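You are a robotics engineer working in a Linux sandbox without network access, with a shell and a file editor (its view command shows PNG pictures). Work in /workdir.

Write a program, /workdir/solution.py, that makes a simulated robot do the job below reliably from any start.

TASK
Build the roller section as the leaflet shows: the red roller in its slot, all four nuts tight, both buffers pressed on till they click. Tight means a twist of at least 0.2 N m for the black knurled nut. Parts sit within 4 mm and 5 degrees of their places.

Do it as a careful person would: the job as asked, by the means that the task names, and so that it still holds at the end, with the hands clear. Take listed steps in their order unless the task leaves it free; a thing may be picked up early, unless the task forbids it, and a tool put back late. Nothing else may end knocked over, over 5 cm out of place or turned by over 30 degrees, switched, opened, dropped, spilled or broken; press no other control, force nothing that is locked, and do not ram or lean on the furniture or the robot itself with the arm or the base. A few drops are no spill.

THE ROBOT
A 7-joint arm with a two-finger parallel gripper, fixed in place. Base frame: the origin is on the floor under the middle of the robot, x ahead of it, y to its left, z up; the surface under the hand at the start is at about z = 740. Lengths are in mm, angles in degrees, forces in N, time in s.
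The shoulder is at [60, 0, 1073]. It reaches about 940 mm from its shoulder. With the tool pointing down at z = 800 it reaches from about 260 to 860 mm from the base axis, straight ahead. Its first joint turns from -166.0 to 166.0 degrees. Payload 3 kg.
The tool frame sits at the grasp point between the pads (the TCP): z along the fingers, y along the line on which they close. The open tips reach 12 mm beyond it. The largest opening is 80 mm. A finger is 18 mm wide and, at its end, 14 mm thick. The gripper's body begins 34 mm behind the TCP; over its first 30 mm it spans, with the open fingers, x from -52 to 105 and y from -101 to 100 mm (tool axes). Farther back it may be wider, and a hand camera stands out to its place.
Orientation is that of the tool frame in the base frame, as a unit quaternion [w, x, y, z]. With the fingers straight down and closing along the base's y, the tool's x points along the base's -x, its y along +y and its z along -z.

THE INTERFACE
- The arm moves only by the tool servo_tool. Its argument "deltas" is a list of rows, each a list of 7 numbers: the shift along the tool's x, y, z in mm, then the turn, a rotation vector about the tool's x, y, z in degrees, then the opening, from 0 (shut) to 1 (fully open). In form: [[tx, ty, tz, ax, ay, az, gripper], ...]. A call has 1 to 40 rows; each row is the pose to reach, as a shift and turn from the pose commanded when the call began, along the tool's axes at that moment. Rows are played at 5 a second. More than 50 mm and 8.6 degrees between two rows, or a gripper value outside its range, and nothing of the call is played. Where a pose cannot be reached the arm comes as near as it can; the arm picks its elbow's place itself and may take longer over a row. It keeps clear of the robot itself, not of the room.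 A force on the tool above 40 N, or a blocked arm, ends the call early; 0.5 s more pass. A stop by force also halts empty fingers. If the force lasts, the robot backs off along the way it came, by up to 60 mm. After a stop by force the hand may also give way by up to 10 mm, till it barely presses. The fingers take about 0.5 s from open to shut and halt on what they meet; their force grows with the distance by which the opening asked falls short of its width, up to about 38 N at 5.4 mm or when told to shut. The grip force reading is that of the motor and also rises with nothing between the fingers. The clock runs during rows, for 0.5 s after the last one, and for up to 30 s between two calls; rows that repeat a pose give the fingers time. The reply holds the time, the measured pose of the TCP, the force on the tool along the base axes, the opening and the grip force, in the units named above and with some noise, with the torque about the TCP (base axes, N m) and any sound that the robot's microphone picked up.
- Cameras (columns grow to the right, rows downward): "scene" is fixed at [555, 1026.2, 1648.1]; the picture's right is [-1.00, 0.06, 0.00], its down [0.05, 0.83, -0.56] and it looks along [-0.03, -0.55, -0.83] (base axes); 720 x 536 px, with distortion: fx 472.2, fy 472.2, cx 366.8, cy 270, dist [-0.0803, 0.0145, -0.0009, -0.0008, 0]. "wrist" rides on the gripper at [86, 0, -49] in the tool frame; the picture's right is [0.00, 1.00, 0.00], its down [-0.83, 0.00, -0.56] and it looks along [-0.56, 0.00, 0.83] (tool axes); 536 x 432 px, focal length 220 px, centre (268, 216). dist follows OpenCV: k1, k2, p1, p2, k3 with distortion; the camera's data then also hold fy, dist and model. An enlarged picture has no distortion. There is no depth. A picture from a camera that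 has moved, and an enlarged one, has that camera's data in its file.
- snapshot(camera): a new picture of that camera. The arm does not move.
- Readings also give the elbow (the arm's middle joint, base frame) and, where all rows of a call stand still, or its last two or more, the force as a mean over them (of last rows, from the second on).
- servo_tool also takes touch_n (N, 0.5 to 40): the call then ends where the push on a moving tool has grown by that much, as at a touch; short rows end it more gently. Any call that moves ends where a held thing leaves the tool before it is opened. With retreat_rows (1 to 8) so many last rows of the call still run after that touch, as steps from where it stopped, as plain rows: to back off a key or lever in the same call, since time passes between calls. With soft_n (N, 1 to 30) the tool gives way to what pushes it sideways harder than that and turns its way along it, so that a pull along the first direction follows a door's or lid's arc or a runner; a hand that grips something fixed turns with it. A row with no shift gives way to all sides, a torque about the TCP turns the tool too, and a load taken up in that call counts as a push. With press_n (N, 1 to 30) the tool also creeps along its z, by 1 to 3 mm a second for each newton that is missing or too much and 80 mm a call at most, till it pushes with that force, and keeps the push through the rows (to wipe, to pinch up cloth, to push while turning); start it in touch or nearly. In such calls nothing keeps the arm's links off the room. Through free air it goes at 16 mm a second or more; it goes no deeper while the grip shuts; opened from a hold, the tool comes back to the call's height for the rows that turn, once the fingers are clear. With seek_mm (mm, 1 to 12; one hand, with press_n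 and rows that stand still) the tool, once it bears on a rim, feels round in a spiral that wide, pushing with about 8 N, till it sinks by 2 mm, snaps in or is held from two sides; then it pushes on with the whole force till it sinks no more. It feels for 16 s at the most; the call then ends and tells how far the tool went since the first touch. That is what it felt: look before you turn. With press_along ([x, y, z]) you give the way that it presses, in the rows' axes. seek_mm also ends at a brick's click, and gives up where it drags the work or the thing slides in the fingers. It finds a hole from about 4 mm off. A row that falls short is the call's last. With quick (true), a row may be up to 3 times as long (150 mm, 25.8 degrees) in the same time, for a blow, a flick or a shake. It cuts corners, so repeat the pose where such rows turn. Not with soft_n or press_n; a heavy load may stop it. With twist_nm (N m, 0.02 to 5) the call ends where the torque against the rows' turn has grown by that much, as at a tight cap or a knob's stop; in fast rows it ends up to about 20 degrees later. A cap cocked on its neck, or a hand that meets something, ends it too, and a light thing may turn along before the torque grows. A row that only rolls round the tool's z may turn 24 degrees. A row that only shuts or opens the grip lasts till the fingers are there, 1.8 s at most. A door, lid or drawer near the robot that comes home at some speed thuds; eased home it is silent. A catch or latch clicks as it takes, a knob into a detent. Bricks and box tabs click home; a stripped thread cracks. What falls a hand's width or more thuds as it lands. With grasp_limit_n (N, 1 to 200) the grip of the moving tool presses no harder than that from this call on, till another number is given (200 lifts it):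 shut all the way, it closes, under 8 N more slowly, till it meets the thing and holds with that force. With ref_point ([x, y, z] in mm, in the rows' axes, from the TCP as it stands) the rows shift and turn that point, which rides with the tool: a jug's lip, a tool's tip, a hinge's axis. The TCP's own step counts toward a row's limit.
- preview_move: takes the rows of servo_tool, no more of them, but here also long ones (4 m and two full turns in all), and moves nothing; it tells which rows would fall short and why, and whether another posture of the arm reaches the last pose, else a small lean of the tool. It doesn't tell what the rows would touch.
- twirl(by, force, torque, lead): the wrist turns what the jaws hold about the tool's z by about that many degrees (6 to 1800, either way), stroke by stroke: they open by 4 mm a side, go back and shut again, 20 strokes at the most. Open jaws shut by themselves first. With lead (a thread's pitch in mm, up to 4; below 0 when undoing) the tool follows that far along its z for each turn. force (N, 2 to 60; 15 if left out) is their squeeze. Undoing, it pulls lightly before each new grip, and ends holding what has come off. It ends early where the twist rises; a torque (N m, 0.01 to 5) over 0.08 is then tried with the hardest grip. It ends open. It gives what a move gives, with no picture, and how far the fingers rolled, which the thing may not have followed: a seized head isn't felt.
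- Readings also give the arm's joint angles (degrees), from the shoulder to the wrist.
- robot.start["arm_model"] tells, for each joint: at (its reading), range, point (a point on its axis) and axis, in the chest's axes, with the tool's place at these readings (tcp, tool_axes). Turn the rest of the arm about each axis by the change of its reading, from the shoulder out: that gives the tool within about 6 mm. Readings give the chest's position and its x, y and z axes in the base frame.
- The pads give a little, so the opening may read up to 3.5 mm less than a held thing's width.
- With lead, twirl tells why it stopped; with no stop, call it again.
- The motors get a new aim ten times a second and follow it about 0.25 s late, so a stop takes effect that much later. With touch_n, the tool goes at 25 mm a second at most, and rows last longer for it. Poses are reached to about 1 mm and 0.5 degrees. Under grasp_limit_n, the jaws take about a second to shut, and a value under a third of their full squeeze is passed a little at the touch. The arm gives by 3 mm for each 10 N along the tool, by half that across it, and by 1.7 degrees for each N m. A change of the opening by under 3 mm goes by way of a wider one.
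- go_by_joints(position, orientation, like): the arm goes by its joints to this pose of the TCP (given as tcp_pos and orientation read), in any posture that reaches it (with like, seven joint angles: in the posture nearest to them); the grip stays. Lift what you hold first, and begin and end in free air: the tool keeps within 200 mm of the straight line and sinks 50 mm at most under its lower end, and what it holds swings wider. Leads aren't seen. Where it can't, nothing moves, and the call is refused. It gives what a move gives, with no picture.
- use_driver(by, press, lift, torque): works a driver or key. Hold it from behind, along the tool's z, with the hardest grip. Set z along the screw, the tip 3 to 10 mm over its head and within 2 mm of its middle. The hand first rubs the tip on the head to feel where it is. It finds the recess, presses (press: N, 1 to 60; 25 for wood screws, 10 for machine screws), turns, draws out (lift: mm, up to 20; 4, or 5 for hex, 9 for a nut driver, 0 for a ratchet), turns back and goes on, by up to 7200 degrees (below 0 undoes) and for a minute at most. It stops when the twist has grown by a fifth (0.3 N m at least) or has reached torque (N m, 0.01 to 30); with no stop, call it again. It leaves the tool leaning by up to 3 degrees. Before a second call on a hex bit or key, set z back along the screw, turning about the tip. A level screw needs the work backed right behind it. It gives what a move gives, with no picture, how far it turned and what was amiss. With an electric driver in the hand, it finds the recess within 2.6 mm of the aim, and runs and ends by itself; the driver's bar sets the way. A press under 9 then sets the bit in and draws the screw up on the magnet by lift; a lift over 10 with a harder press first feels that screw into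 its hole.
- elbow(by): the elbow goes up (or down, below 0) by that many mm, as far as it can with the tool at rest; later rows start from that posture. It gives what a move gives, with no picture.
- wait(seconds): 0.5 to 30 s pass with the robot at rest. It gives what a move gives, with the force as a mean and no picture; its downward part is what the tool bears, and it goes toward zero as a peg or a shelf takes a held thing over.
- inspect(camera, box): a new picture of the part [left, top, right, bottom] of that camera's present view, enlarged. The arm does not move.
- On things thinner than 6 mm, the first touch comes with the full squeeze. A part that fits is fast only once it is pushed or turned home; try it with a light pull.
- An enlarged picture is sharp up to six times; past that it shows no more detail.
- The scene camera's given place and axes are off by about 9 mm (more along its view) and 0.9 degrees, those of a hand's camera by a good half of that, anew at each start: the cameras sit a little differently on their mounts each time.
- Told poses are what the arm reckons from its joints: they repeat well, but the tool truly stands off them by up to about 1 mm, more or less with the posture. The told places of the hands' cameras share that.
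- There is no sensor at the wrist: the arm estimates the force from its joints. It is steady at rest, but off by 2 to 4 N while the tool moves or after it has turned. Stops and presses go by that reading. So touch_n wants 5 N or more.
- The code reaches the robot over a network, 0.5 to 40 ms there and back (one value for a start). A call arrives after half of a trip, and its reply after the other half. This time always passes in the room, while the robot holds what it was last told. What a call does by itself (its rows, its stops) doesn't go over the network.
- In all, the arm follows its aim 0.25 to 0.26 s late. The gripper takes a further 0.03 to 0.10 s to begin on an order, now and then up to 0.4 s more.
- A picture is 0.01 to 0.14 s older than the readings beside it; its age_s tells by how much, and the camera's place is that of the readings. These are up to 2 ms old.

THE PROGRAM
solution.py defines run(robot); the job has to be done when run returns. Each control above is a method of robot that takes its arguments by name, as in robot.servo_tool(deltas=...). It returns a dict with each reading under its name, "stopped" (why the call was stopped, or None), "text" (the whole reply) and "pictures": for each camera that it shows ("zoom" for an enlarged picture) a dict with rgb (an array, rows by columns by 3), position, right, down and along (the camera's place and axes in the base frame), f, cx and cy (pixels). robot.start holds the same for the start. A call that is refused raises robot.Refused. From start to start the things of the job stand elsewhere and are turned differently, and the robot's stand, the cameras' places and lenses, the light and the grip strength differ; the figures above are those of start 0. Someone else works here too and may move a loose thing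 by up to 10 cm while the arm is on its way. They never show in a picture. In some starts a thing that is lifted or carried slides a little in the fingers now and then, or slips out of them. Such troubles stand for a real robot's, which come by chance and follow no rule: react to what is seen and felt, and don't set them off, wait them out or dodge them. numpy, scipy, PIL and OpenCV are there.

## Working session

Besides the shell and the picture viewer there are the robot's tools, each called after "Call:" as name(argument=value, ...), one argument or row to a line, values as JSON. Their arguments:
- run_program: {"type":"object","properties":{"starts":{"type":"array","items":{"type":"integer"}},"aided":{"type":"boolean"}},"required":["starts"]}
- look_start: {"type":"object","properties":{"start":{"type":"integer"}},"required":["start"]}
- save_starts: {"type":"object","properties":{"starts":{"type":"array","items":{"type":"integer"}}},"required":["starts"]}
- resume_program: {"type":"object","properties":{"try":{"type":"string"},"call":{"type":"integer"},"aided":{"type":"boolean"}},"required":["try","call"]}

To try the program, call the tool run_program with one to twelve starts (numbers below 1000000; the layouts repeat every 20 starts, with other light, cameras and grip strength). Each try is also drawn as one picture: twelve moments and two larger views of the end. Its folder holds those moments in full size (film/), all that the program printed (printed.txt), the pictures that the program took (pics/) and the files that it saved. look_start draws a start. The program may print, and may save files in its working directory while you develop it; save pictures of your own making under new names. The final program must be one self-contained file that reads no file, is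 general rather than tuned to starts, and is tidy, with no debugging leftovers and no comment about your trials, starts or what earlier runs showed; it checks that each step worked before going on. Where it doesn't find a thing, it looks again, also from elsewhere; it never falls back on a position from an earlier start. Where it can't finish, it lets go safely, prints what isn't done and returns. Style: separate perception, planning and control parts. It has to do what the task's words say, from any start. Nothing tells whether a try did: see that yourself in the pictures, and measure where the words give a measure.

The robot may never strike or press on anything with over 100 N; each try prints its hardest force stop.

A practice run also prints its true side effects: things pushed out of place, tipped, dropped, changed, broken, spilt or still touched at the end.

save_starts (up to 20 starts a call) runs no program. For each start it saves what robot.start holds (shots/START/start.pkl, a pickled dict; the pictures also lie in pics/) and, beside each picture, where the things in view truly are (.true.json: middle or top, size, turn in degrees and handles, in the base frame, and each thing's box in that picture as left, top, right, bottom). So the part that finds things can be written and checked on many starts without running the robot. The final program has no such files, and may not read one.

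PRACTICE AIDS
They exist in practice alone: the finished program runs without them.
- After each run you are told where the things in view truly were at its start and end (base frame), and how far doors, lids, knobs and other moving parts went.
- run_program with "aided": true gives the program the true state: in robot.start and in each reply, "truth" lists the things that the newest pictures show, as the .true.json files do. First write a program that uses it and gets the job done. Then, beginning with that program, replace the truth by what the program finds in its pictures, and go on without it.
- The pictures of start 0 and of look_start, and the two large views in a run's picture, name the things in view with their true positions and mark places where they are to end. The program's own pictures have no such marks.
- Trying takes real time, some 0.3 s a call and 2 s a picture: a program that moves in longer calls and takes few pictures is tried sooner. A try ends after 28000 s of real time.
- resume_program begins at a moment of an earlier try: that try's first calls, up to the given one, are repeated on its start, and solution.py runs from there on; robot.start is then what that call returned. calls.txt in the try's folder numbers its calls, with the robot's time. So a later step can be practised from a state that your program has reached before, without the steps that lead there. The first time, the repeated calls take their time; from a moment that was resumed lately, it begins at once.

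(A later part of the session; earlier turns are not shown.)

```bash
cd /workdir && ls && wc -l src/*.py
```

```text
backup
build.sh
dev
pics
runs
shots
solution.py
src
start0
  291 src/0_geometry.py
  433 src/1_perception.py
  467 src/2_planning.py
  154 src/3_control.py
  497 src/4_job.py
 1842 total
```

```bash
cd /workdir && cat src/0_geometry.py src/1_perception.py
```

```text
"""Builds the roller section: five rollers, two keeper bars, four nuts and two buffers.

The file has five parts: geometry (poses and the kit's dimensions), perception,
planning, control, and the job that ties them together.
Lengths are in mm, angles in degrees, forces in N.
"""
import collections
import functools
import itertools
import re

import cv2
import numpy as np
from scipy.spatial.transform import Rotation

# ======================================================================================
# Geometry
# ======================================================================================

X, Y, Z = np.eye(3)


class Trouble(Exception):
    """A step did not work out."""


def unit(v):
    v = np.asarray(v, float)
    return v / np.maximum(np.linalg.norm(v, axis=-1, keepdims=True), 1e-9)


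def level(v):
    return np.asarray(v, float) * [1, 1, 0]


def turn(rotvec):
    return Rotation.from_rotvec(np.array(rotvec, float), degrees=True).as_matrix()


def rotvec(R):
    return Rotation.from_matrix(R).as_rotvec(degrees=True)


def heading(v):
    return np.degrees(np.arctan2(v[1], v[0]))


def bearing(angle):
    return np.array([np.cos(np.radians(angle)), np.sin(np.radians(angle)), 0.0])


def wrap(angle, middle=0.0):
    return (angle - middle + 180) % 360 - 180 + middle


def angle_between(a, b):
    return np.degrees(np.arccos(np.clip(unit(a) @ unit(b), -1, 1)))


def shortest_turn(a, b):
    """Rotation vector that takes direction a to direction b."""
    return unit(np.cross(a, b)) * angle_between(a, b)


def grid(xs, ys, zs):
    return np.stack(np.meshgrid(xs, ys, zs, indexing='ij'), axis=-1).reshape(-1, 3).astype(float)


def circle(radius, count=24):
    a = np.arange(count) * 2 * np.pi / count
    return radius * np.column_stack([np.cos(a), np.sin(a), 0 * a])


class Pose:
    """A rigid placement: pose(points) maps local points outward, a @ b chains two."""

    def __init__(self, p=(0, 0, 0), R=None):
        self.p = np.array(p, float)
        self.R = np.eye(3) if R is None else R

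    def __call__(self, points):
        return np.asarray(points, float) @ self.R.T + self.p

    def __matmul__(self, other):
        return Pose(self(other.p), self.R @ other.R)

    def local(self, points):
        return (np.asarray(points, float) - self.p) @ self.R

    def inverse(self):
        return Pose(-self.p @ self.R, self.R.T)

    def shifted(self, by):
        return Pose(self.p + by, self.R)

    def turned(self, by, about=None):
        about = self.p if about is None else about
        return Pose(about + turn(by) @ (self.p - about), turn(by) @ self.R)

    def nudged(self, step):
        """Shifted by step[:3] and turned by step[3:], both in the pose's own axes."""
        return self @ Pose(step[:3], turn(step[3:6]))

    x = property(lambda self: self.R[:, 0])
    y = property(lambda self: self.R[:, 1])
    z = property(lambda self: self.R[:, 2])


def upright(p, yaw=0.0):
    return Pose(p, turn(Z * yaw))


class Solid:
    """A box, or with round_axis a cylinder, for clearance and line-of-sight tests."""

    def __init__(self, pose, half, round_axis=None):
        self.pose, self.half, self.round_axis = pose, np.array(half, float), round_axis

    @staticmethod
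    def spanning(pose, low, high, round_axis=None):
        low, high = np.array(low, float), np.array(high, float)
        return Solid(pose @ Pose((low + high) / 2), abs(high - low) / 2, round_axis)

    def distance(self, points):
        q = abs(self.pose.local(points))
        if self.round_axis is None:
            d = q - self.half
        else:
            k = self.round_axis
            radial = np.linalg.norm(np.delete(q, k, axis=1), axis=1)
            d = np.column_stack([q[:, k] - self.half[k], radial - self.half[k - 1]])
        return np.linalg.norm(np.maximum(d, 0), axis=1) + np.minimum(d.max(axis=1), 0)

    def hides(self, eye, points, grow=0.0):
        start = self.pose.local(eye)
        way = self.pose.local(points) - start
        way[abs(way) < 1e-9] = 1e-9
        a, b = (-self.half - grow - start) / way, (self.half + grow - start) / way
        enter, leave = np.minimum(a, b).max(axis=1), np.maximum(a, b).min(axis=1)
        return (enter < leave) & (leave > 0) & (enter < 1)

    def skin(self, spacing):
        """Points all over the surface."""
        q = grid(*[np.linspace(-h, h, int(np.ceil(2 * h / spacing)) + 1) for h in self.half])
        q = q[(abs(q) > self.half - 1e-6).any(axis=1)]
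        if self.round_axis is not None:
            across, radius = np.arange(3) != self.round_axis, self.half[self.round_axis - 1]
            q[:, across] *= radius / np.maximum(np.linalg.norm(q[:, across], axis=1, keepdims=True), radius)
        return self.pose(q)


# The frame's axes: x along the rails towards the buffers, z up from the bench.
BENCH_Z = 740.0
PLATE_HALF, PLATE_TOP = (225.0, 66.0), 6.0
RAIL_Y, RAIL_HALF, RAIL_TOP = 45.0, (200.0, 7.0), 47.0
SLOTS, SLOT_MOUTH, AXLE_Z = 64.0 * np.arange(-2, 3), 6.3, 42.0
STUD_X, STUD_TOP = 186.0, 66.0
BLOCK_X, BLOCK_HALF_Y, BLOCK_TOP = (204.0, 224.5), 35.5, 50.0
PIN_X, PIN_Y, PIN_TOP = 213.0, 19.0, 68.5
THREAD_PITCH, NUT_TRAVEL, KNURL_PITCH = 1.25, 7.5, 30.0

# The leaflet's axes: x along its foot, y from the foot to the back of its stand, z up.
LEAFLET_HALF, LEAFLET_SHEET, LEAFLET_LEAN, LEAFLET_BASE = 210.0, 300.0, 28.5, 190.0
SHEET = Pose(R=turn(X * (90 - LEAFLET_LEAN)))
TOP_VIEW_MIDDLE, TOP_VIEW_HALF = (128.0, 68.0, 0.0), (76.0, 40.0)


def lathe(profile, count=48):
    return np.vstack([circle(radius, count) + Z * height for radius, height in profile])


def slab(low, high):
    """Corners of a box, with more points between them so that any part of it can be cut off."""
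    return grid(*[np.linspace(a, b, int(np.ceil((b - a) / 25)) + 1) for a, b in zip(low, high)])


class Face:
    """A convex shape of one colour, whose outline is sampled at the given spacing and may be ragged."""

    def __init__(self, colour, corners, spacing, ragged=0.12):
        self.colour, self.corners, self.spacing, self.ragged = colour, corners, spacing, ragged
        self.rim = 2 * np.sort(np.ptp(corners, axis=0))[1:].sum()


RAIL_PIECES = list(zip([-RAIL_HALF[0] + 2, *(SLOTS + SLOT_MOUTH)], [*(SLOTS - SLOT_MOUTH), RAIL_HALF[0] - 2]))


def frame_faces(rail_pieces):
    return [Face('dark', slab((-PLATE_HALF[0], -PLATE_HALF[1], 0), (*PLATE_HALF, PLATE_TOP)), 6),
            Face('steel', slab((BLOCK_X[0], -BLOCK_HALF_Y, BLOCK_TOP), (BLOCK_X[1], BLOCK_HALF_Y, BLOCK_TOP)), 4),
            *[Face('steel', slab((start, y - RAIL_HALF[1], RAIL_TOP), (end, y + RAIL_HALF[1], RAIL_TOP)), 4)
              for start, end in rail_pieces for y in (-RAIL_Y, RAIL_Y)]]


# From afar a slot's two sides are easily mixed up, so the plain frame leaves the slots out.
PLAIN_FRAME, SLOTTED_FRAME = frame_faces([(RAIL_PIECES[0][0], RAIL_PIECES[-1][1])]), frame_faces(RAIL_PIECES)
LEAFLET_FACES = [Face('paper', SHEET(slab((-LEAFLET_HALF, 3, 0), (LEAFLET_HALF, LEAFLET_SHEET, 0))), 8)]


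class Kind:
    """A sort of part: how many there are, its size about its middle, the axis it is round about, the shape it
    shows, how much of that outline proves it and how much leaves no doubt about its pose, and the turns about
    its x axis in which it can lie."""

    def __init__(self, name, count, half, round_axis, face, proof, sure, attitudes):
        self.name, self.count, self.half, self.round_axis = name, count, np.array(half, float), round_axis
        self.faces, self.proof, self.sure, self.attitudes = [face], proof, sure, attitudes


DRUM_LENGTH = 68.0
DRUM = lathe([(22, -34), (24, -32), (24, 32), (22, 34)]) @ turn(X * 90)
GREY_ROLLER = Kind('grey roller', 4, (24, 37, 24), 1, Face('grey', DRUM, 2), 0.45, 0.65, (0, 90))
RED_ROLLER = Kind('red roller', 1, (24, 37, 24), 1, Face('red', DRUM, 2), 0.45, 0.8, (0, 90))
BAR = Kind('keeper bar', 2, (200, 8, 4), None, Face('blue', slab((-200, -8, -4), (200, 8, 4)), 3), 0.55, 0.7, (0, 90))
NUT = Kind('nut', 4, (13, 13, 5.5), 2, Face('black', lathe([(12.6, -5.5), (12.6, 5.5)]), 1, 0.35), 0.55, 0.85, (0, 90))
BUFFER = Kind('buffer', 2, (12, 12, 20), 2, Face('yellow', lathe([(12, -20), (12, 17), (9, 20)]), 1.5), 0.55, 0.9, (0, 90))
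ROLLERS = (GREY_ROLLER, RED_ROLLER)
KINDS = (*ROLLERS, BAR, NUT, BUFFER)


class Part:
    """One part where it was seen, with the share of its outline that the pictures bore out. It is sided if its
    top, along z, can be told from its bottom. A nut goes on one way only, but looks the same from both sides."""

    def __init__(self, kind, pose, seen=0.0, sided=False):
        self.kind, self.pose, self.seen, self.views = kind, pose, seen, []
        self.sided = sided or kind is BUFFER

    def at(self, pose):
        return Part(self.kind, pose, self.seen, self.sided)

    def solids(self):
        if self.kind in ROLLERS:
            return [Solid(self.pose, half, 1) for half in ((24, 34, 24), (11, 37, 11), (4, 52, 4))]
        return [Solid(self.pose, self.kind.half, self.kind.round_axis)]

    def corners(self):
        return self.pose(self.kind.faces[0].corners)

    def overlaps(self, other, views):
        """Whether this part stands on the other's line of sight in most of the views."""
        spine = self.pose(np.linspace(-0.6, 0.6, 7)[:, None] * X * self.kind.half[0])
        eyes = [view.pose.p for view in views if view.shows(spine).any()]
        return np.mean([other.solids()[0].hides(eye, 2 * spine - eye) for eye in eyes] or [0]) > 0.4


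def bar_ends(bar):
    along = BAR.faces[0].corners[:, 0]
    return [bar.corners()[along * end > 145] for end in (-1, 1)]


def frame_solids(frame):
    solids = [Solid.spanning(frame, (-PLATE_HALF[0], -PLATE_HALF[1], 0), (*PLATE_HALF, PLATE_TOP)),
              Solid.spanning(frame, (BLOCK_X[0], -BLOCK_HALF_Y, 0), (BLOCK_X[1], BLOCK_HALF_Y, BLOCK_TOP))]
    for side in (-1, 1):
        solids.append(Solid(frame @ Pose((0, side * RAIL_Y, RAIL_TOP / 2)), (*RAIL_HALF, RAIL_TOP / 2)))
        solids.append(Solid(frame @ Pose((PIN_X, side * PIN_Y, PIN_TOP - 10)), (5, 5, 10), 2))
        solids += [Solid(frame @ Pose((x, side * RAIL_Y, STUD_TOP - 10)), (4, 4, 10), 2)
                   for x in (-STUD_X, STUD_X)]
    return solids


def leaflet_solids(leaflet):
    return [Solid.spanning(leaflet @ SHEET, (-LEAFLET_HALF, 0, -20), (LEAFLET_HALF, LEAFLET_SHEET, 0)),
            Solid.spanning(leaflet, (-LEAFLET_HALF, 0, 0), (LEAFLET_HALF, LEAFLET_BASE, 4))]


# The hand, in the tool's axes.
TIP, FULL_OPENING, HAND_CAMERA = 12.0, 80.0, (86.0, 0.0, -49.5)
HAND_BODY = [((-31, -101, -100), (31, 101, -34)),
             ((64, -18, -78), (106, 18, -34)),
             ((30, -10, -125), (90, 10, -70)),
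             ((-66, -20, -105), (-35, 20, -52)),
             ((-50, -90, -165), (50, 60, -100)),
             ((-52, -52, -260), (52, 52, -165))]


def finger_solids(tool, opening):
    solids = []
    for side in (-1, 1):
        inner = side * opening / 2
        solids.append(Solid.spanning(tool, (-9, inner, -8), (9, inner + side * 14.5, TIP)))
        solids.append(Solid.spanning(tool, (-10, inner + side * 4, -21), (10, inner + side * 20, -8)))
        solids.append(Solid.spanning(tool, (-11, inner, -34), (11, inner + side * 27, -21)))
    return solids


def hand_solids(tool, opening):
    return [Solid.spanning(tool, *span) for span in HAND_BODY] + finger_solids(tool, opening)



# ======================================================================================
# Perception
# ======================================================================================

BENCH_RGB = np.array([0.90, 1.0, 0.88])
# Ranges of lightness, red over blue and green over both, each as (low, high, softness).
COLOURS = {
    'bench': ((0.3, 9, 0.1), (-0.1, 0.13, 0.06), (0.07, 0.2, 0.03)),
    'paper': ((0.55, 9, 0.15), (0.05, 0.27, 0.04), (-0.02, 0.075, 0.03)),
    'steel': ((0.85, 9, 0.7), (-0.3, 0.3, 0.1), (-0.1, 0.09, 0.06)),
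    'dark': ((-9, 0.58, 0.25), (-0.4, 0.3, 0.2), (-0.2, 0.12, 0.08)),
    'black': ((-9, 0.48, 0.2), (-0.4, 0.65, 0.2), (-0.2, 0.12, 0.08)),
    'grey': ((0.27, 1.15, 0.14), (-0.25, 0.09, 0.08), (-0.1, 0.06, 0.04)),
    'lit grey': ((0.47, 1.15, 0.2), (-0.25, 0.09, 0.08), (-0.1, 0.06, 0.04)),
    'wood': ((0.3, 9, 0.1), (0.38, 1.0, 0.15), (0.0, 0.22, 0.06)),
    'yellow': ((0.15, 9, 0.1), (0.8, 9, 0.3), (0.27, 9, 0.15)),
    'red': ((0.15, 9, 0.1), (0.55, 9, 0.4), (-9, -0.25, 0.2)),
    'blue': ((0.1, 9, 0.1), (-9, -0.5, 0.4), (-9, 9, 1)),
}


def likeness(colour, rgb):
    """How well balanced pixels fit a colour's name, from 0 to 1."""
    r, g, b = np.moveaxis(rgb + 0.03, -1, 0)
    fit = 1.0
    for value, (low, high, soft) in zip(((r + g + b) / 3, np.log(r / b), np.log(g * g / (r * b)) / 2), COLOURS[colour]):
        fit = fit * np.clip(np.minimum(value - low, high - value) / soft + 0.5, 0, 1)
    return fit


def told_pose(picture):
    axes = np.column_stack([picture[key] for key in ('right', 'down', 'along')])
    return Pose(picture['position'], Rotation.from_matrix(axes).as_matrix())


class Camera:
    """A camera's gain for each colour, and the correction that takes its told pose to its true one."""

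    def __init__(self, name, picture):
        self.name, self.picture, self.on_hand = name, picture, name == 'wrist'
        self.gain, self.correction = None, Pose()
        self.samples, self.mount, self.offset = [], Pose(HAND_CAMERA), np.zeros(3)

    def learn_mount(self, picture, tool):
        """The hand camera's told pose is the tool's with a mount on it, plus an offset that is fixed in the room."""
        self.samples.append((tool, told_pose(picture)))
        rows = [np.hstack([tool.R, np.eye(3)]) for tool, _ in self.samples] + [0.1 * np.eye(3, 6)]
        misfits = [told.p - tool(HAND_CAMERA) for tool, told in self.samples] + [np.zeros(3)]
        shift, self.offset = np.linalg.lstsq(np.vstack(rows), np.concatenate(misfits))[0].reshape(2, 3)
        axes = Rotation.from_matrix([tool.R.T @ told.R for tool, told in self.samples]).mean().as_matrix()
        self.mount = Pose(HAND_CAMERA + shift, axes)

    def tool_at(self, picture):
        return told_pose(picture).shifted(-self.offset) @ self.mount.inverse()


class View:
    """One picture, with where it was taken from and what of the robot stood in its way."""

    def __init__(self, camera, picture, told, blockers, weight=1.0):
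        self.camera, self.told, self.blockers, self.weight = camera, told, blockers, weight
        self.rgb = cv2.GaussianBlur(np.asarray(picture['rgb'], np.float32), (0, 0), 0.7)
        self.size = np.array(self.rgb.shape[1::-1])
        self.focal = np.array([picture['f'], picture.get('fy', picture['f'])])
        self.centre = np.array([picture['cx'], picture['cy']]) - 0.5
        self.dist, self.gain = picture.get('dist'), camera.gain

    pose = property(lambda self: self.told.shifted(-self.camera.offset) @ self.camera.correction)

    def project(self, points):
        q = self.pose.local(points)
< truncated lines 364-446 >
...:7 + shift + len(steps)]

        contrast = np.linalg.norm(along(rgb, 1) - along(rgb, -1), axis=2)
        offset = pitch[:, None] * steps / np.maximum(reach * self.scale, 2.5)[:, None]
        inside = np.max([along(own, -2), along(own, -3), 0.4 * along(own, -7)], axis=0)
        outside = np.minimum(along(own, 2), along(own, 3))
        merit = np.sqrt(contrast) * inside * (1 - 0.75 * outside) * np.exp(-offset ** 2) * (abs(offset) <= 1)
        rows, best = np.arange(len(rgb)), merit.argmax(axis=1).clip(3, merit.shape[1] - 4)
        found = (merit[rows, best] > 0.05) & (contrast[rows, best] > 0.05)
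        for _ in range(2):
            best = best + np.stack([contrast[rows, best + k] for k in (-1, 0, 1)]).argmax(axis=0) - 1
        before, peak, after = (contrast[rows, best + k] for k in (-1, 0, 1))
        shift = np.clip((after - before) / np.maximum(4 * peak - 2 * before - 2 * after, 1e-6), -0.5, 0.5)
        self.targets = self.targets + (pitch * (steps[best] + shift))[:, None] * self.normals
        self.points, self.normals, self.targets, self.scale = (
            array[found] for array in (self.points, self.normals, self.targets, self.scale))

    def misfit(self, pose, swell):
        """How far the outline, swollen by so many mm, lies outside the edges, in units of their noise."""
        pixels = ((self.view.project(pose(self.points)) - self.targets) * self.normals).sum(axis=1)
        return (pixels + swell * self.scale) / self.noise


def align(views, faces, place, spread, solids, reaches):
    """Finds the values x, each expected within its spread of zero, for which the faces at place(x) fit
    the edges in the views. Returns that pose and the share of the visible outline that bears it out."""
    spread = np.append(spread, 0.25)
    x = np.zeros(len(spread))
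    for reach in reaches:
        pose = place(x[:-1] * spread[:-1])
        traces = [Trace(view, pose, faces, solids(pose), reach) for view in views]

        def misfit(values):
            placed = place(values[:-1] * spread[:-1])
            return np.concatenate([trace.misfit(placed, values[-1] * spread[-1]) for trace in traces])

        errors = misfit(x)
        slopes = np.column_stack([(misfit(x + 0.01 * axis) - errors) / 0.01 for axis in np.eye(len(x))])
        tolerance = np.concatenate([np.maximum(reach * t.scale / t.noise / 3, 1.5) for t in traces])
        trust = np.concatenate([np.full(len(t.points), t.view.weight * min(1, 40 / max(t.shown, 1))) for t in traces])
        step = np.zeros(len(x))
        for _ in range(6):
            weights = trust / tolerance / (1 + ((errors + slopes @ step) / tolerance) ** 2) ** 2
            step = -np.linalg.solve(slopes.T * weights @ slopes + np.eye(len(x)), slopes.T * weights @ errors + x)
        x += step
        x[-1] = np.clip(x[-1], -1.5, 1.5)
    matched = np.sum(abs(misfit(x)) < 4)
    shown = sum(trace.shown for trace in traces)
    return place(x[:-1] * spread[:-1]), matched / max(shown, 1) * min(1, 4 * sum(t.share for t in traces))


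WIDE, NARROW = (12, 8, 5, 3, 2, 1.5), (4, 2.5, 1.5, 1.2)
# How high above the bench a loose part's underside may be: on a holder, hung between the rails, on top of the frame.
LEVELS = (7, 24, 52)


def refit(views, kind, pose, doubt, solids, reaches):
    """The part of that kind near pose as the views show it. doubt is how far off pose may be: in mm sideways,
    in mm up or down, and in degrees."""
    spread = np.repeat(np.array(doubt, float), (2, 1, 3))
    if kind.round_axis is not None:
        spread[3 + kind.round_axis] = 0

    def place(x):
        return Pose(pose.p + x[:3], pose.R @ turn(x[3:]))

    return Part(kind, *align(views, kind.faces, place, spread, lambda _: solids, reaches))


class Chart:
    """A map of a level rectangle of the bench, on which patterns of colour are sought."""

    def __init__(self, pose, half, cell):
        self.pose, self.half, self.cell = pose, np.array(half), cell
        xs, ys = (np.arange(-h, h + cell / 2, cell) for h in half)
        self.shape, self.points = (len(xs), len(ys)), pose(grid(xs, ys, (0,)))

    def paint(self, views, colour, height, solids=()):
        """How much of the colour the views show at that height: from -1 to 1, and 0 where none sees it."""
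        points = self.points + self.pose.z * height
        total, count = np.zeros(self.shape), np.zeros(self.shape)
        for view in views:
            shown = view.shows(points, solids).reshape(self.shape)
            total += shown * (2 * likeness(colour, view.sample(view.project(points).reshape(*self.shape, 2))) - 1)
            count += shown
        return (total / np.maximum(count, 1)).astype(np.float32)

    def gaps(self, taken):
        """Each cell's distance from the nearest one that is taken."""
        return self.cell * (cv2.distanceTransform((~taken).astype(np.uint8), cv2.DIST_L2, 3) - 0.5)

    def kernel(self, patches, yaw):
        size = int(max(np.hypot(*np.max(np.abs([low, high]), axis=0)) for low, high, _ in patches) / self.cell) + 1
        steps = np.arange(-size, size + 1) * self.cell
        q = (grid(steps, steps, (0,)) @ turn(Z * yaw))[:, :2]
        label = np.full(len(q), -1)
        for index, (low, high, _) in enumerate(patches):
            label[((q >= low) & (q <= high)).all(axis=1)] = index
        kernel = sum(weight * (label == k) / max(np.sum(label == k), 1) for k, (*_, weight) in enumerate(patches))
        return kernel.reshape(len(steps), -1).astype(np.float32)

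    def matches(self, views, pattern, yaws, spacing, solids=()):
        """Yields the poses that suit a pattern, best first. Its layers are (colour, height, patches), and a
        patch is (low corner, high corner, weight); later patches cover earlier ones."""
        layers = [(self.paint(views, colour, height, solids), patches) for colour, height, patches in pattern]
        scores = np.array([sum(cv2.filter2D(paint, -1, self.kernel(patches, yaw), borderType=cv2.BORDER_CONSTANT)
                               for paint, patches in layers).ravel() for yaw in yaws])
        best = scores.max(axis=0) / sum(abs(patch[2]) for _, patches in layers for patch in patches)
        while best.max() > 0.15:
            k = best.argmax()
            pose = Pose(self.points[k], self.pose.R @ turn(Z * yaws[scores[:, k].argmax()]))
            yield pose
            best[(abs(pose.local(self.points)[:, :2]) <= spacing).all(axis=1)] = 0


FRAME_PATTERN = [
    ('bench', 15, [((-265, -110), (265, 110), 1), ((-235, -80), (235, 80), 0)]),
    ('dark', 15, [((-250, -95), (250, 95), -1), ((-220, -66), (220, 66), 0), ((-190, -25), (190, 25), 1)]),
    ('steel', RAIL_TOP, [((-195, -52), (195, -38), 0.5), ((-195, 38), (195, 52), 0.5),
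                         ((204, -30), (222, 30), 0.4), ((-222, -30), (-204, 30), -0.4)])]


def leaflet_pattern():
    layers = [('paper', 0, [((-LEAFLET_HALF, -20), (LEAFLET_HALF, -2), -1)])]
    for height in (10, 50, 100):
        y = height * np.tan(np.radians(LEAFLET_LEAN))
        layers.append(('paper', height, [((-LEAFLET_HALF - 30, y - 6), (LEAFLET_HALF + 30, y + 6), -0.4),
                                         ((-LEAFLET_HALF, y - 6), (LEAFLET_HALF, y + 6), 0.6)]))
    return layers


def spot_frame(view, chart):
    """Roughly where the frame stands, or None. The likeliest places by colour are tried against the edges."""
    matches = itertools.islice(chart.matches([view], FRAME_PATTERN, np.arange(0, 360, 4), (50, 50)), 8)
    fits = [align([view], PLAIN_FRAME, pose.nudged, (15, 15, 4, 0.1, 0.1, 3), frame_solids, (14, 10, 7, 4))
            for pose in matches]
    pose, seen = max(fits, key=lambda fit: fit[1], default=(None, 0))
    return upright((*pose.p[:2], BENCH_Z), heading(pose.x)) if seen > 0.55 else None


def fit_frame(views, faces, frame, spread, camera_spread, reaches):
    """Fits the frame to one camera's views, and with it that camera's correction."""
    camera, correction = views[0].camera, views[0].camera.correction

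    def place(x):
        camera.correction = correction.nudged(x[6:])
        return frame.nudged(x[:6])

    return align(views, faces, place, np.concatenate([spread, camera_spread]), frame_solids, reaches)


def true_up_wrist(views, frame):
    """Fits the frame and the hand camera to each other. Returns the frame's pose and how well it is borne out."""
    frame = upright((*frame.p[:2], BENCH_Z), heading(frame.x))
    for faces, reaches in ((PLAIN_FRAME, (14, 10, 7, 4, 2.5)), (SLOTTED_FRAME, (2.5, 1.5, 1.5))):
        frame, seen = fit_frame(views, faces, frame, (10, 10, 0.1, 0.05, 0.05, 2), (5, 5, 7, 0.6, 0.6, 0.6), reaches)
    return frame, seen


def aim_scene(view, frame):
    """Corrects the scene camera roughly, so that it sees the frame where the frame is."""
    apparent = spot_frame(view, Chart(frame, (300, 300), 6)) or frame
    view.camera.correction = view.told.inverse() @ frame @ apparent.inverse() @ view.pose


def true_up_scene(views, frame):
    """Fits the scene camera to the frame: first to its plate, and at last to its upper faces alone."""
    stages = (PLAIN_FRAME[:2], (12, 10, 8, 5)), (PLAIN_FRAME, (5, 3, 2)), (SLOTTED_FRAME[1:], (3, 2, 1.5, 1.5))
    for faces, reaches in stages:
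        fit_frame(views, faces, frame, np.zeros(6), (8, 8, 15, 0.8, 0.8, 0.8), reaches)


def find_leaflet(views, chart):
    """The leaflet's stand, from views of its front, or None."""
    for pose in itertools.islice(chart.matches(views, leaflet_pattern(), np.arange(0, 360, 3), (100, 100)), 5):
        pose, seen = align(views, LEAFLET_FACES, pose.nudged, (15, 15, 1, 0.3, 0.1, 3), lambda _: (), (20, 12, 6, 3, 2))
        if seen > 0.55:
            return pose
    return None


def read_red_slot(views, leaflet):
    """The slot in which the leaflet's view from above shows the red roller, or None."""
    chart = Chart(leaflet @ SHEET @ Pose(TOP_VIEW_MIDDLE), TOP_VIEW_HALF, 0.5)
    across = chart.pose.local(chart.points)[:, 0]
    bars, red, buffers = (across[chart.paint(views, colour, 0).ravel() > 0] for colour in ('blue', 'red', 'yellow'))
    if len(bars) < 400 or len(red) < 200 or len(buffers) < 30:
        return None
    left, right = np.percentile(bars, [0.5, 99.5])
    middle = (left + right) / 2
    along = (np.median(red) - middle) / (right - left) * 2 * (STUD_X - NUT.half[0]) * np.sign(np.median(buffers) - middle)
    slot = int(abs(SLOTS - along).argmin())
    return slot if abs(SLOTS[slot] - along) < 20 else None


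def candidates(views, kind, count, chart, world):
    """Yields, for each level and attitude in which a part of the kind can lie, the likeliest few on the chart."""
    screens = leaflet_solids(world.leaflet) + world.assembly()
    colours = ('grey', 'lit grey') if kind is GREY_ROLLER else (kind.faces[0].colour,)
    for tipped, rise, colour in itertools.product(kind.attitudes, LEVELS, colours):
        half = abs(turn(X * tipped) @ kind.half)
        core = np.maximum(half[:2] - 3, 4)
        pattern = [(colour, rise + half[2],
                    [(-half[:2] - 11, half[:2] + 11, -0.7), (-half[:2] - 3, half[:2] + 3, 0), (-core, core, 1)])]
        yaws = [0] if half[0] == half[1] else np.arange(0, 180, 2 if kind is BAR else 15)
        matches = chart.matches(views, pattern, yaws, (2 * half[0] - 8, 2 * half[1] + 2), screens)
        fits = [refit(views, kind, pose @ Pose(Z * (rise + half[2]), turn(X * tipped)), (6, 6, 5), screens, WIDE)
                for pose in itertools.islice((pose for pose in matches if world.in_range(pose.p)), count)]
        yield [part for part in fits if part.seen > kind.proof and world.has_room_for(part)]


def find_parts(views, kind, count, chart, world):
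    """Up to count loose parts of a kind. The usual ways for them to lie are tried first."""
    pool, parts = [], []
    for more in candidates(views, kind, count + 7, chart, world) if count else ():
        pool, parts = sorted(pool + more, key=world.credit, reverse=True), []
        for part in pool:
            if not any(part.overlaps(other, views) for other in parts + world.fitted if other.kind is kind):
                parts.append(part)
        if len(parts) >= count and world.credit(parts[count - 1]) > kind.sure:
            break
    return parts[:count]


def measure(views, part, world):
    """A loose part's pose from close views. If it does not lie as it seemed to, the spot is searched afresh."""
    kind, solids = part.kind, world.solids(without=part)

    def best_fit(guesses):
        turns = {BAR: (0, 90), BUFFER: (0, 180)}.get(kind, (0,))
        starts = [squared(Part(kind, guess.pose @ Pose(R=turn(X * angle))), 45 if kind is BAR else 10)
                  for guess in guesses for angle in turns]
        fits = [refit(views, kind, start.pose, (5, 5, 4), solids, WIDE)
                for start in starts if kind is not BUFFER or start.pose.z[2] > -0.7]
        return max(fits, key=lambda fit: fit.seen)

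    found = best_fit([part])
    if found.seen < kind.sure and kind is not BAR:
        spot = Chart(upright((*part.pose.p[:2], BENCH_Z)), (2.5 * max(kind.half),) * 2, 2)
        others = [other for more in candidates(views, kind, 2, spot, world) for other in more
                  if np.linalg.norm(level(other.pose.p - part.pose.p)) < 30]
        found = best_fit([part, *others])
    return squared(found, 12 if kind is BAR else 4)


def squared(part, within):
    """The part set level, if it is within so many degrees of that; a bar keeps the slope of its length."""
    up = unit(Z - part.pose.x * part.pose.x[2]) if part.kind is BAR else Z
    tip = min((shortest_turn(axis, up) for axis in (*part.pose.R.T, *-part.pose.R.T)), key=np.linalg.norm)
    return part.at(part.pose.turned(tip)) if np.linalg.norm(tip) <= within else part


class Wood:
    """Where the racks, the rest and the tray are."""

    TOP = 12.0

    def __init__(self, views, chart, solids):
        wooden = chart.paint(views, 'wood', self.TOP, solids) >= 0.2
        _, patches = cv2.connectedComponents(wooden.astype(np.uint8))
        specks = np.bincount(patches.ravel())[patches] < 12
        self.chart, self.gaps = chart, chart.gaps(wooden & ~specks)

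    def distance(self, points):
        q = self.chart.pose.local(points)
        cells = np.clip(np.round((q[:, :2] + self.chart.half) / self.chart.cell), 0, np.array(self.chart.shape) - 1)
        return np.maximum(self.gaps[tuple(cells.astype(int).T)], q[:, 2] - self.TOP)


def open_spots(views, chart, world):
    """A few roomy places on the bare bench that are in front of the leaflet and easy to reach."""
    room = chart.gaps(chart.paint(views, 'bench', 0, world.solids()) < 0.1).ravel()
    room[world.leaflet.local(chart.points)[:, 1] > -55] = 0
    room[np.linalg.norm(level(chart.points - SHOULDER), axis=1) > 665] = 0
    spots = []
    while room.max() > 40 and len(spots) < 4:
        spots.append(chart.points[room.argmax()])
        room[np.linalg.norm(chart.points - spots[-1], axis=1) < 70] = 0
    return spots
```

```bash
cd /workdir && sed -n 70,160p src/1_perception.py
```

```text
    def project(self, points):
        q = self.pose.local(points)
        xy = q[..., :2] / np.maximum(q[..., 2:], 1.0)
        if self.dist is not None:
            k1, k2, p1, p2, k3 = self.dist
            r2 = np.minimum((xy ** 2).sum(axis=-1, keepdims=True), 1.5)
            skew = 2 * (xy @ [p2, p1])[..., None]
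            xy = xy * (1 + r2 * (k1 + r2 * (k2 + r2 * k3)) + skew) + r2 * [p2, p1]
        return xy * self.focal + self.centre

    def scale(self, points):
        """Pixels per mm at the points."""
        return self.focal[0] / np.maximum(self.pose.local(points)[..., 2], 1.0)

    def shows(self, points, solids=()):
        pixels, eye = self.project(points), self.pose.p
        shown = ((pixels > 3) & (pixels < self.size - 4)).all(axis=1)
        nearer = points + 4 * unit(eye - points)
        for solid in (*self.blockers, *solids):
            if shown.any():
                shown[shown] = ~solid.hides(eye, nearer[shown], 0.7)
        return shown

    def sample(self, pixels):
        """Balanced colours at a two-dimensional array of pixels."""
        return self.gain * cv2.remap(self.rgb, pixels.astype(np.float32), None, cv2.INTER_LINEAR,
                                     borderMode=cv2.BORDER_REPLICATE)

    def balance(self, bench_points):
        """Sets the gains so that the bench has its usual colour, if enough of it shows."""
        points = bench_points[self.shows(bench_points)]
        if len(points) < 40:
            return
        self.gain = 1.0
        raw = self.sample(self.project(points)[None])[0] + 1
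        green = np.log(raw[:, 1] ** 2 / (raw[:, 0] * raw[:, 2])) / 2
        bench = (green > 0.06) & (green < 0.25) & (raw[:, 1] > 0.95 * raw[:, 0]) & (raw[:, 1] > 90)
        if bench.sum() >= 30 or self.camera.gain is None:
            self.camera.gain = BENCH_RGB / np.median(raw[bench] if bench.sum() >= 30 else raw, axis=0)
        self.gain = self.camera.gain


class Trace:
    """The edges that one view shows near the outlines of a model's convex faces."""

    STEPS = np.arange(-27, 24)

    def __init__(self, view, pose, faces, solids, reach):
        self.view = view
        outlines = [self.outline(pose, face) for face in faces]
        points, normals = (np.vstack(column) for column in zip(*outlines))
        colours = np.repeat([face.colour for face in faces], [len(o[0]) for o in outlines])
        shown = view.shows(pose(points), solids)
        self.points, self.normals, self.shown = points[shown], normals[shown], shown.sum()
        self.share = self.shown / sum(face.rim / face.spacing for face in faces)
        self.targets, self.scale = view.project(pose(self.points)), view.scale(pose(self.points))
        if self.shown:
            self.search(colours[shown], reach)
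        self.noise = np.hypot(0.35, max(faces[0].ragged, 0 if view.camera.on_hand else 0.3) * self.scale)

    def outline(self, pose, face):
        corners = face.corners[self.view.pose.local(pose(face.corners))[:, 2] > 8]
        if len(corners) < 3:
            return np.zeros((0, 3)), np.zeros((0, 2))
        pixels = self.view.project(pose(corners))
        ring = cv2.convexHull(pixels.astype(np.float32), returnPoints=False)[:, 0]
        ring = np.append(ring, ring[0])
        run = np.append(0, np.cumsum(np.linalg.norm(np.diff(corners[ring], axis=0), axis=1)))
        at = np.arange(face.spacing / 2, run[-1], face.spacing)
        points = np.column_stack([np.interp(at, run, corners[ring, k]) for k in range(3)])
        tangents = unit(np.diff(pixels[ring], axis=0))[np.searchsorted(run, at) - 1]
        return points, tangents[:, ::-1] * [1, -1]

    def search(self, colours, reach):
        """Moves each target along its normal to the best edge, and drops those that find none."""
        pitch = np.maximum(max(reach / 20, 0.25) * self.scale, 0.6)
        lines = self.targets[:, None] + (pitch[:, None] * self.STEPS)[..., None] * self.normals[:, None]
        rgb = self.view.sample(lines)
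        own = np.zeros(rgb.shape[:2])
        for colour in set(colours):
            own[colours == colour] = likeness(colour, rgb[colours == colour])
        steps = self.STEPS[7:-3]

        def along(values, shift):
            return values[:, 7 + shift:7 + shift + len(steps)]

        contrast = np.linalg.norm(along(rgb, 1) - along(rgb, -1), axis=2)
        offset = pitch[:, None] * steps / np.maximum(reach * self.scale, 2.5)[:, None]
        inside = np.max([along(own, -2), along(own, -3), 0.4 * along(own, -7)], axis=0)
        outside = np.minimum(along(own, 2), along(own, 3))
```

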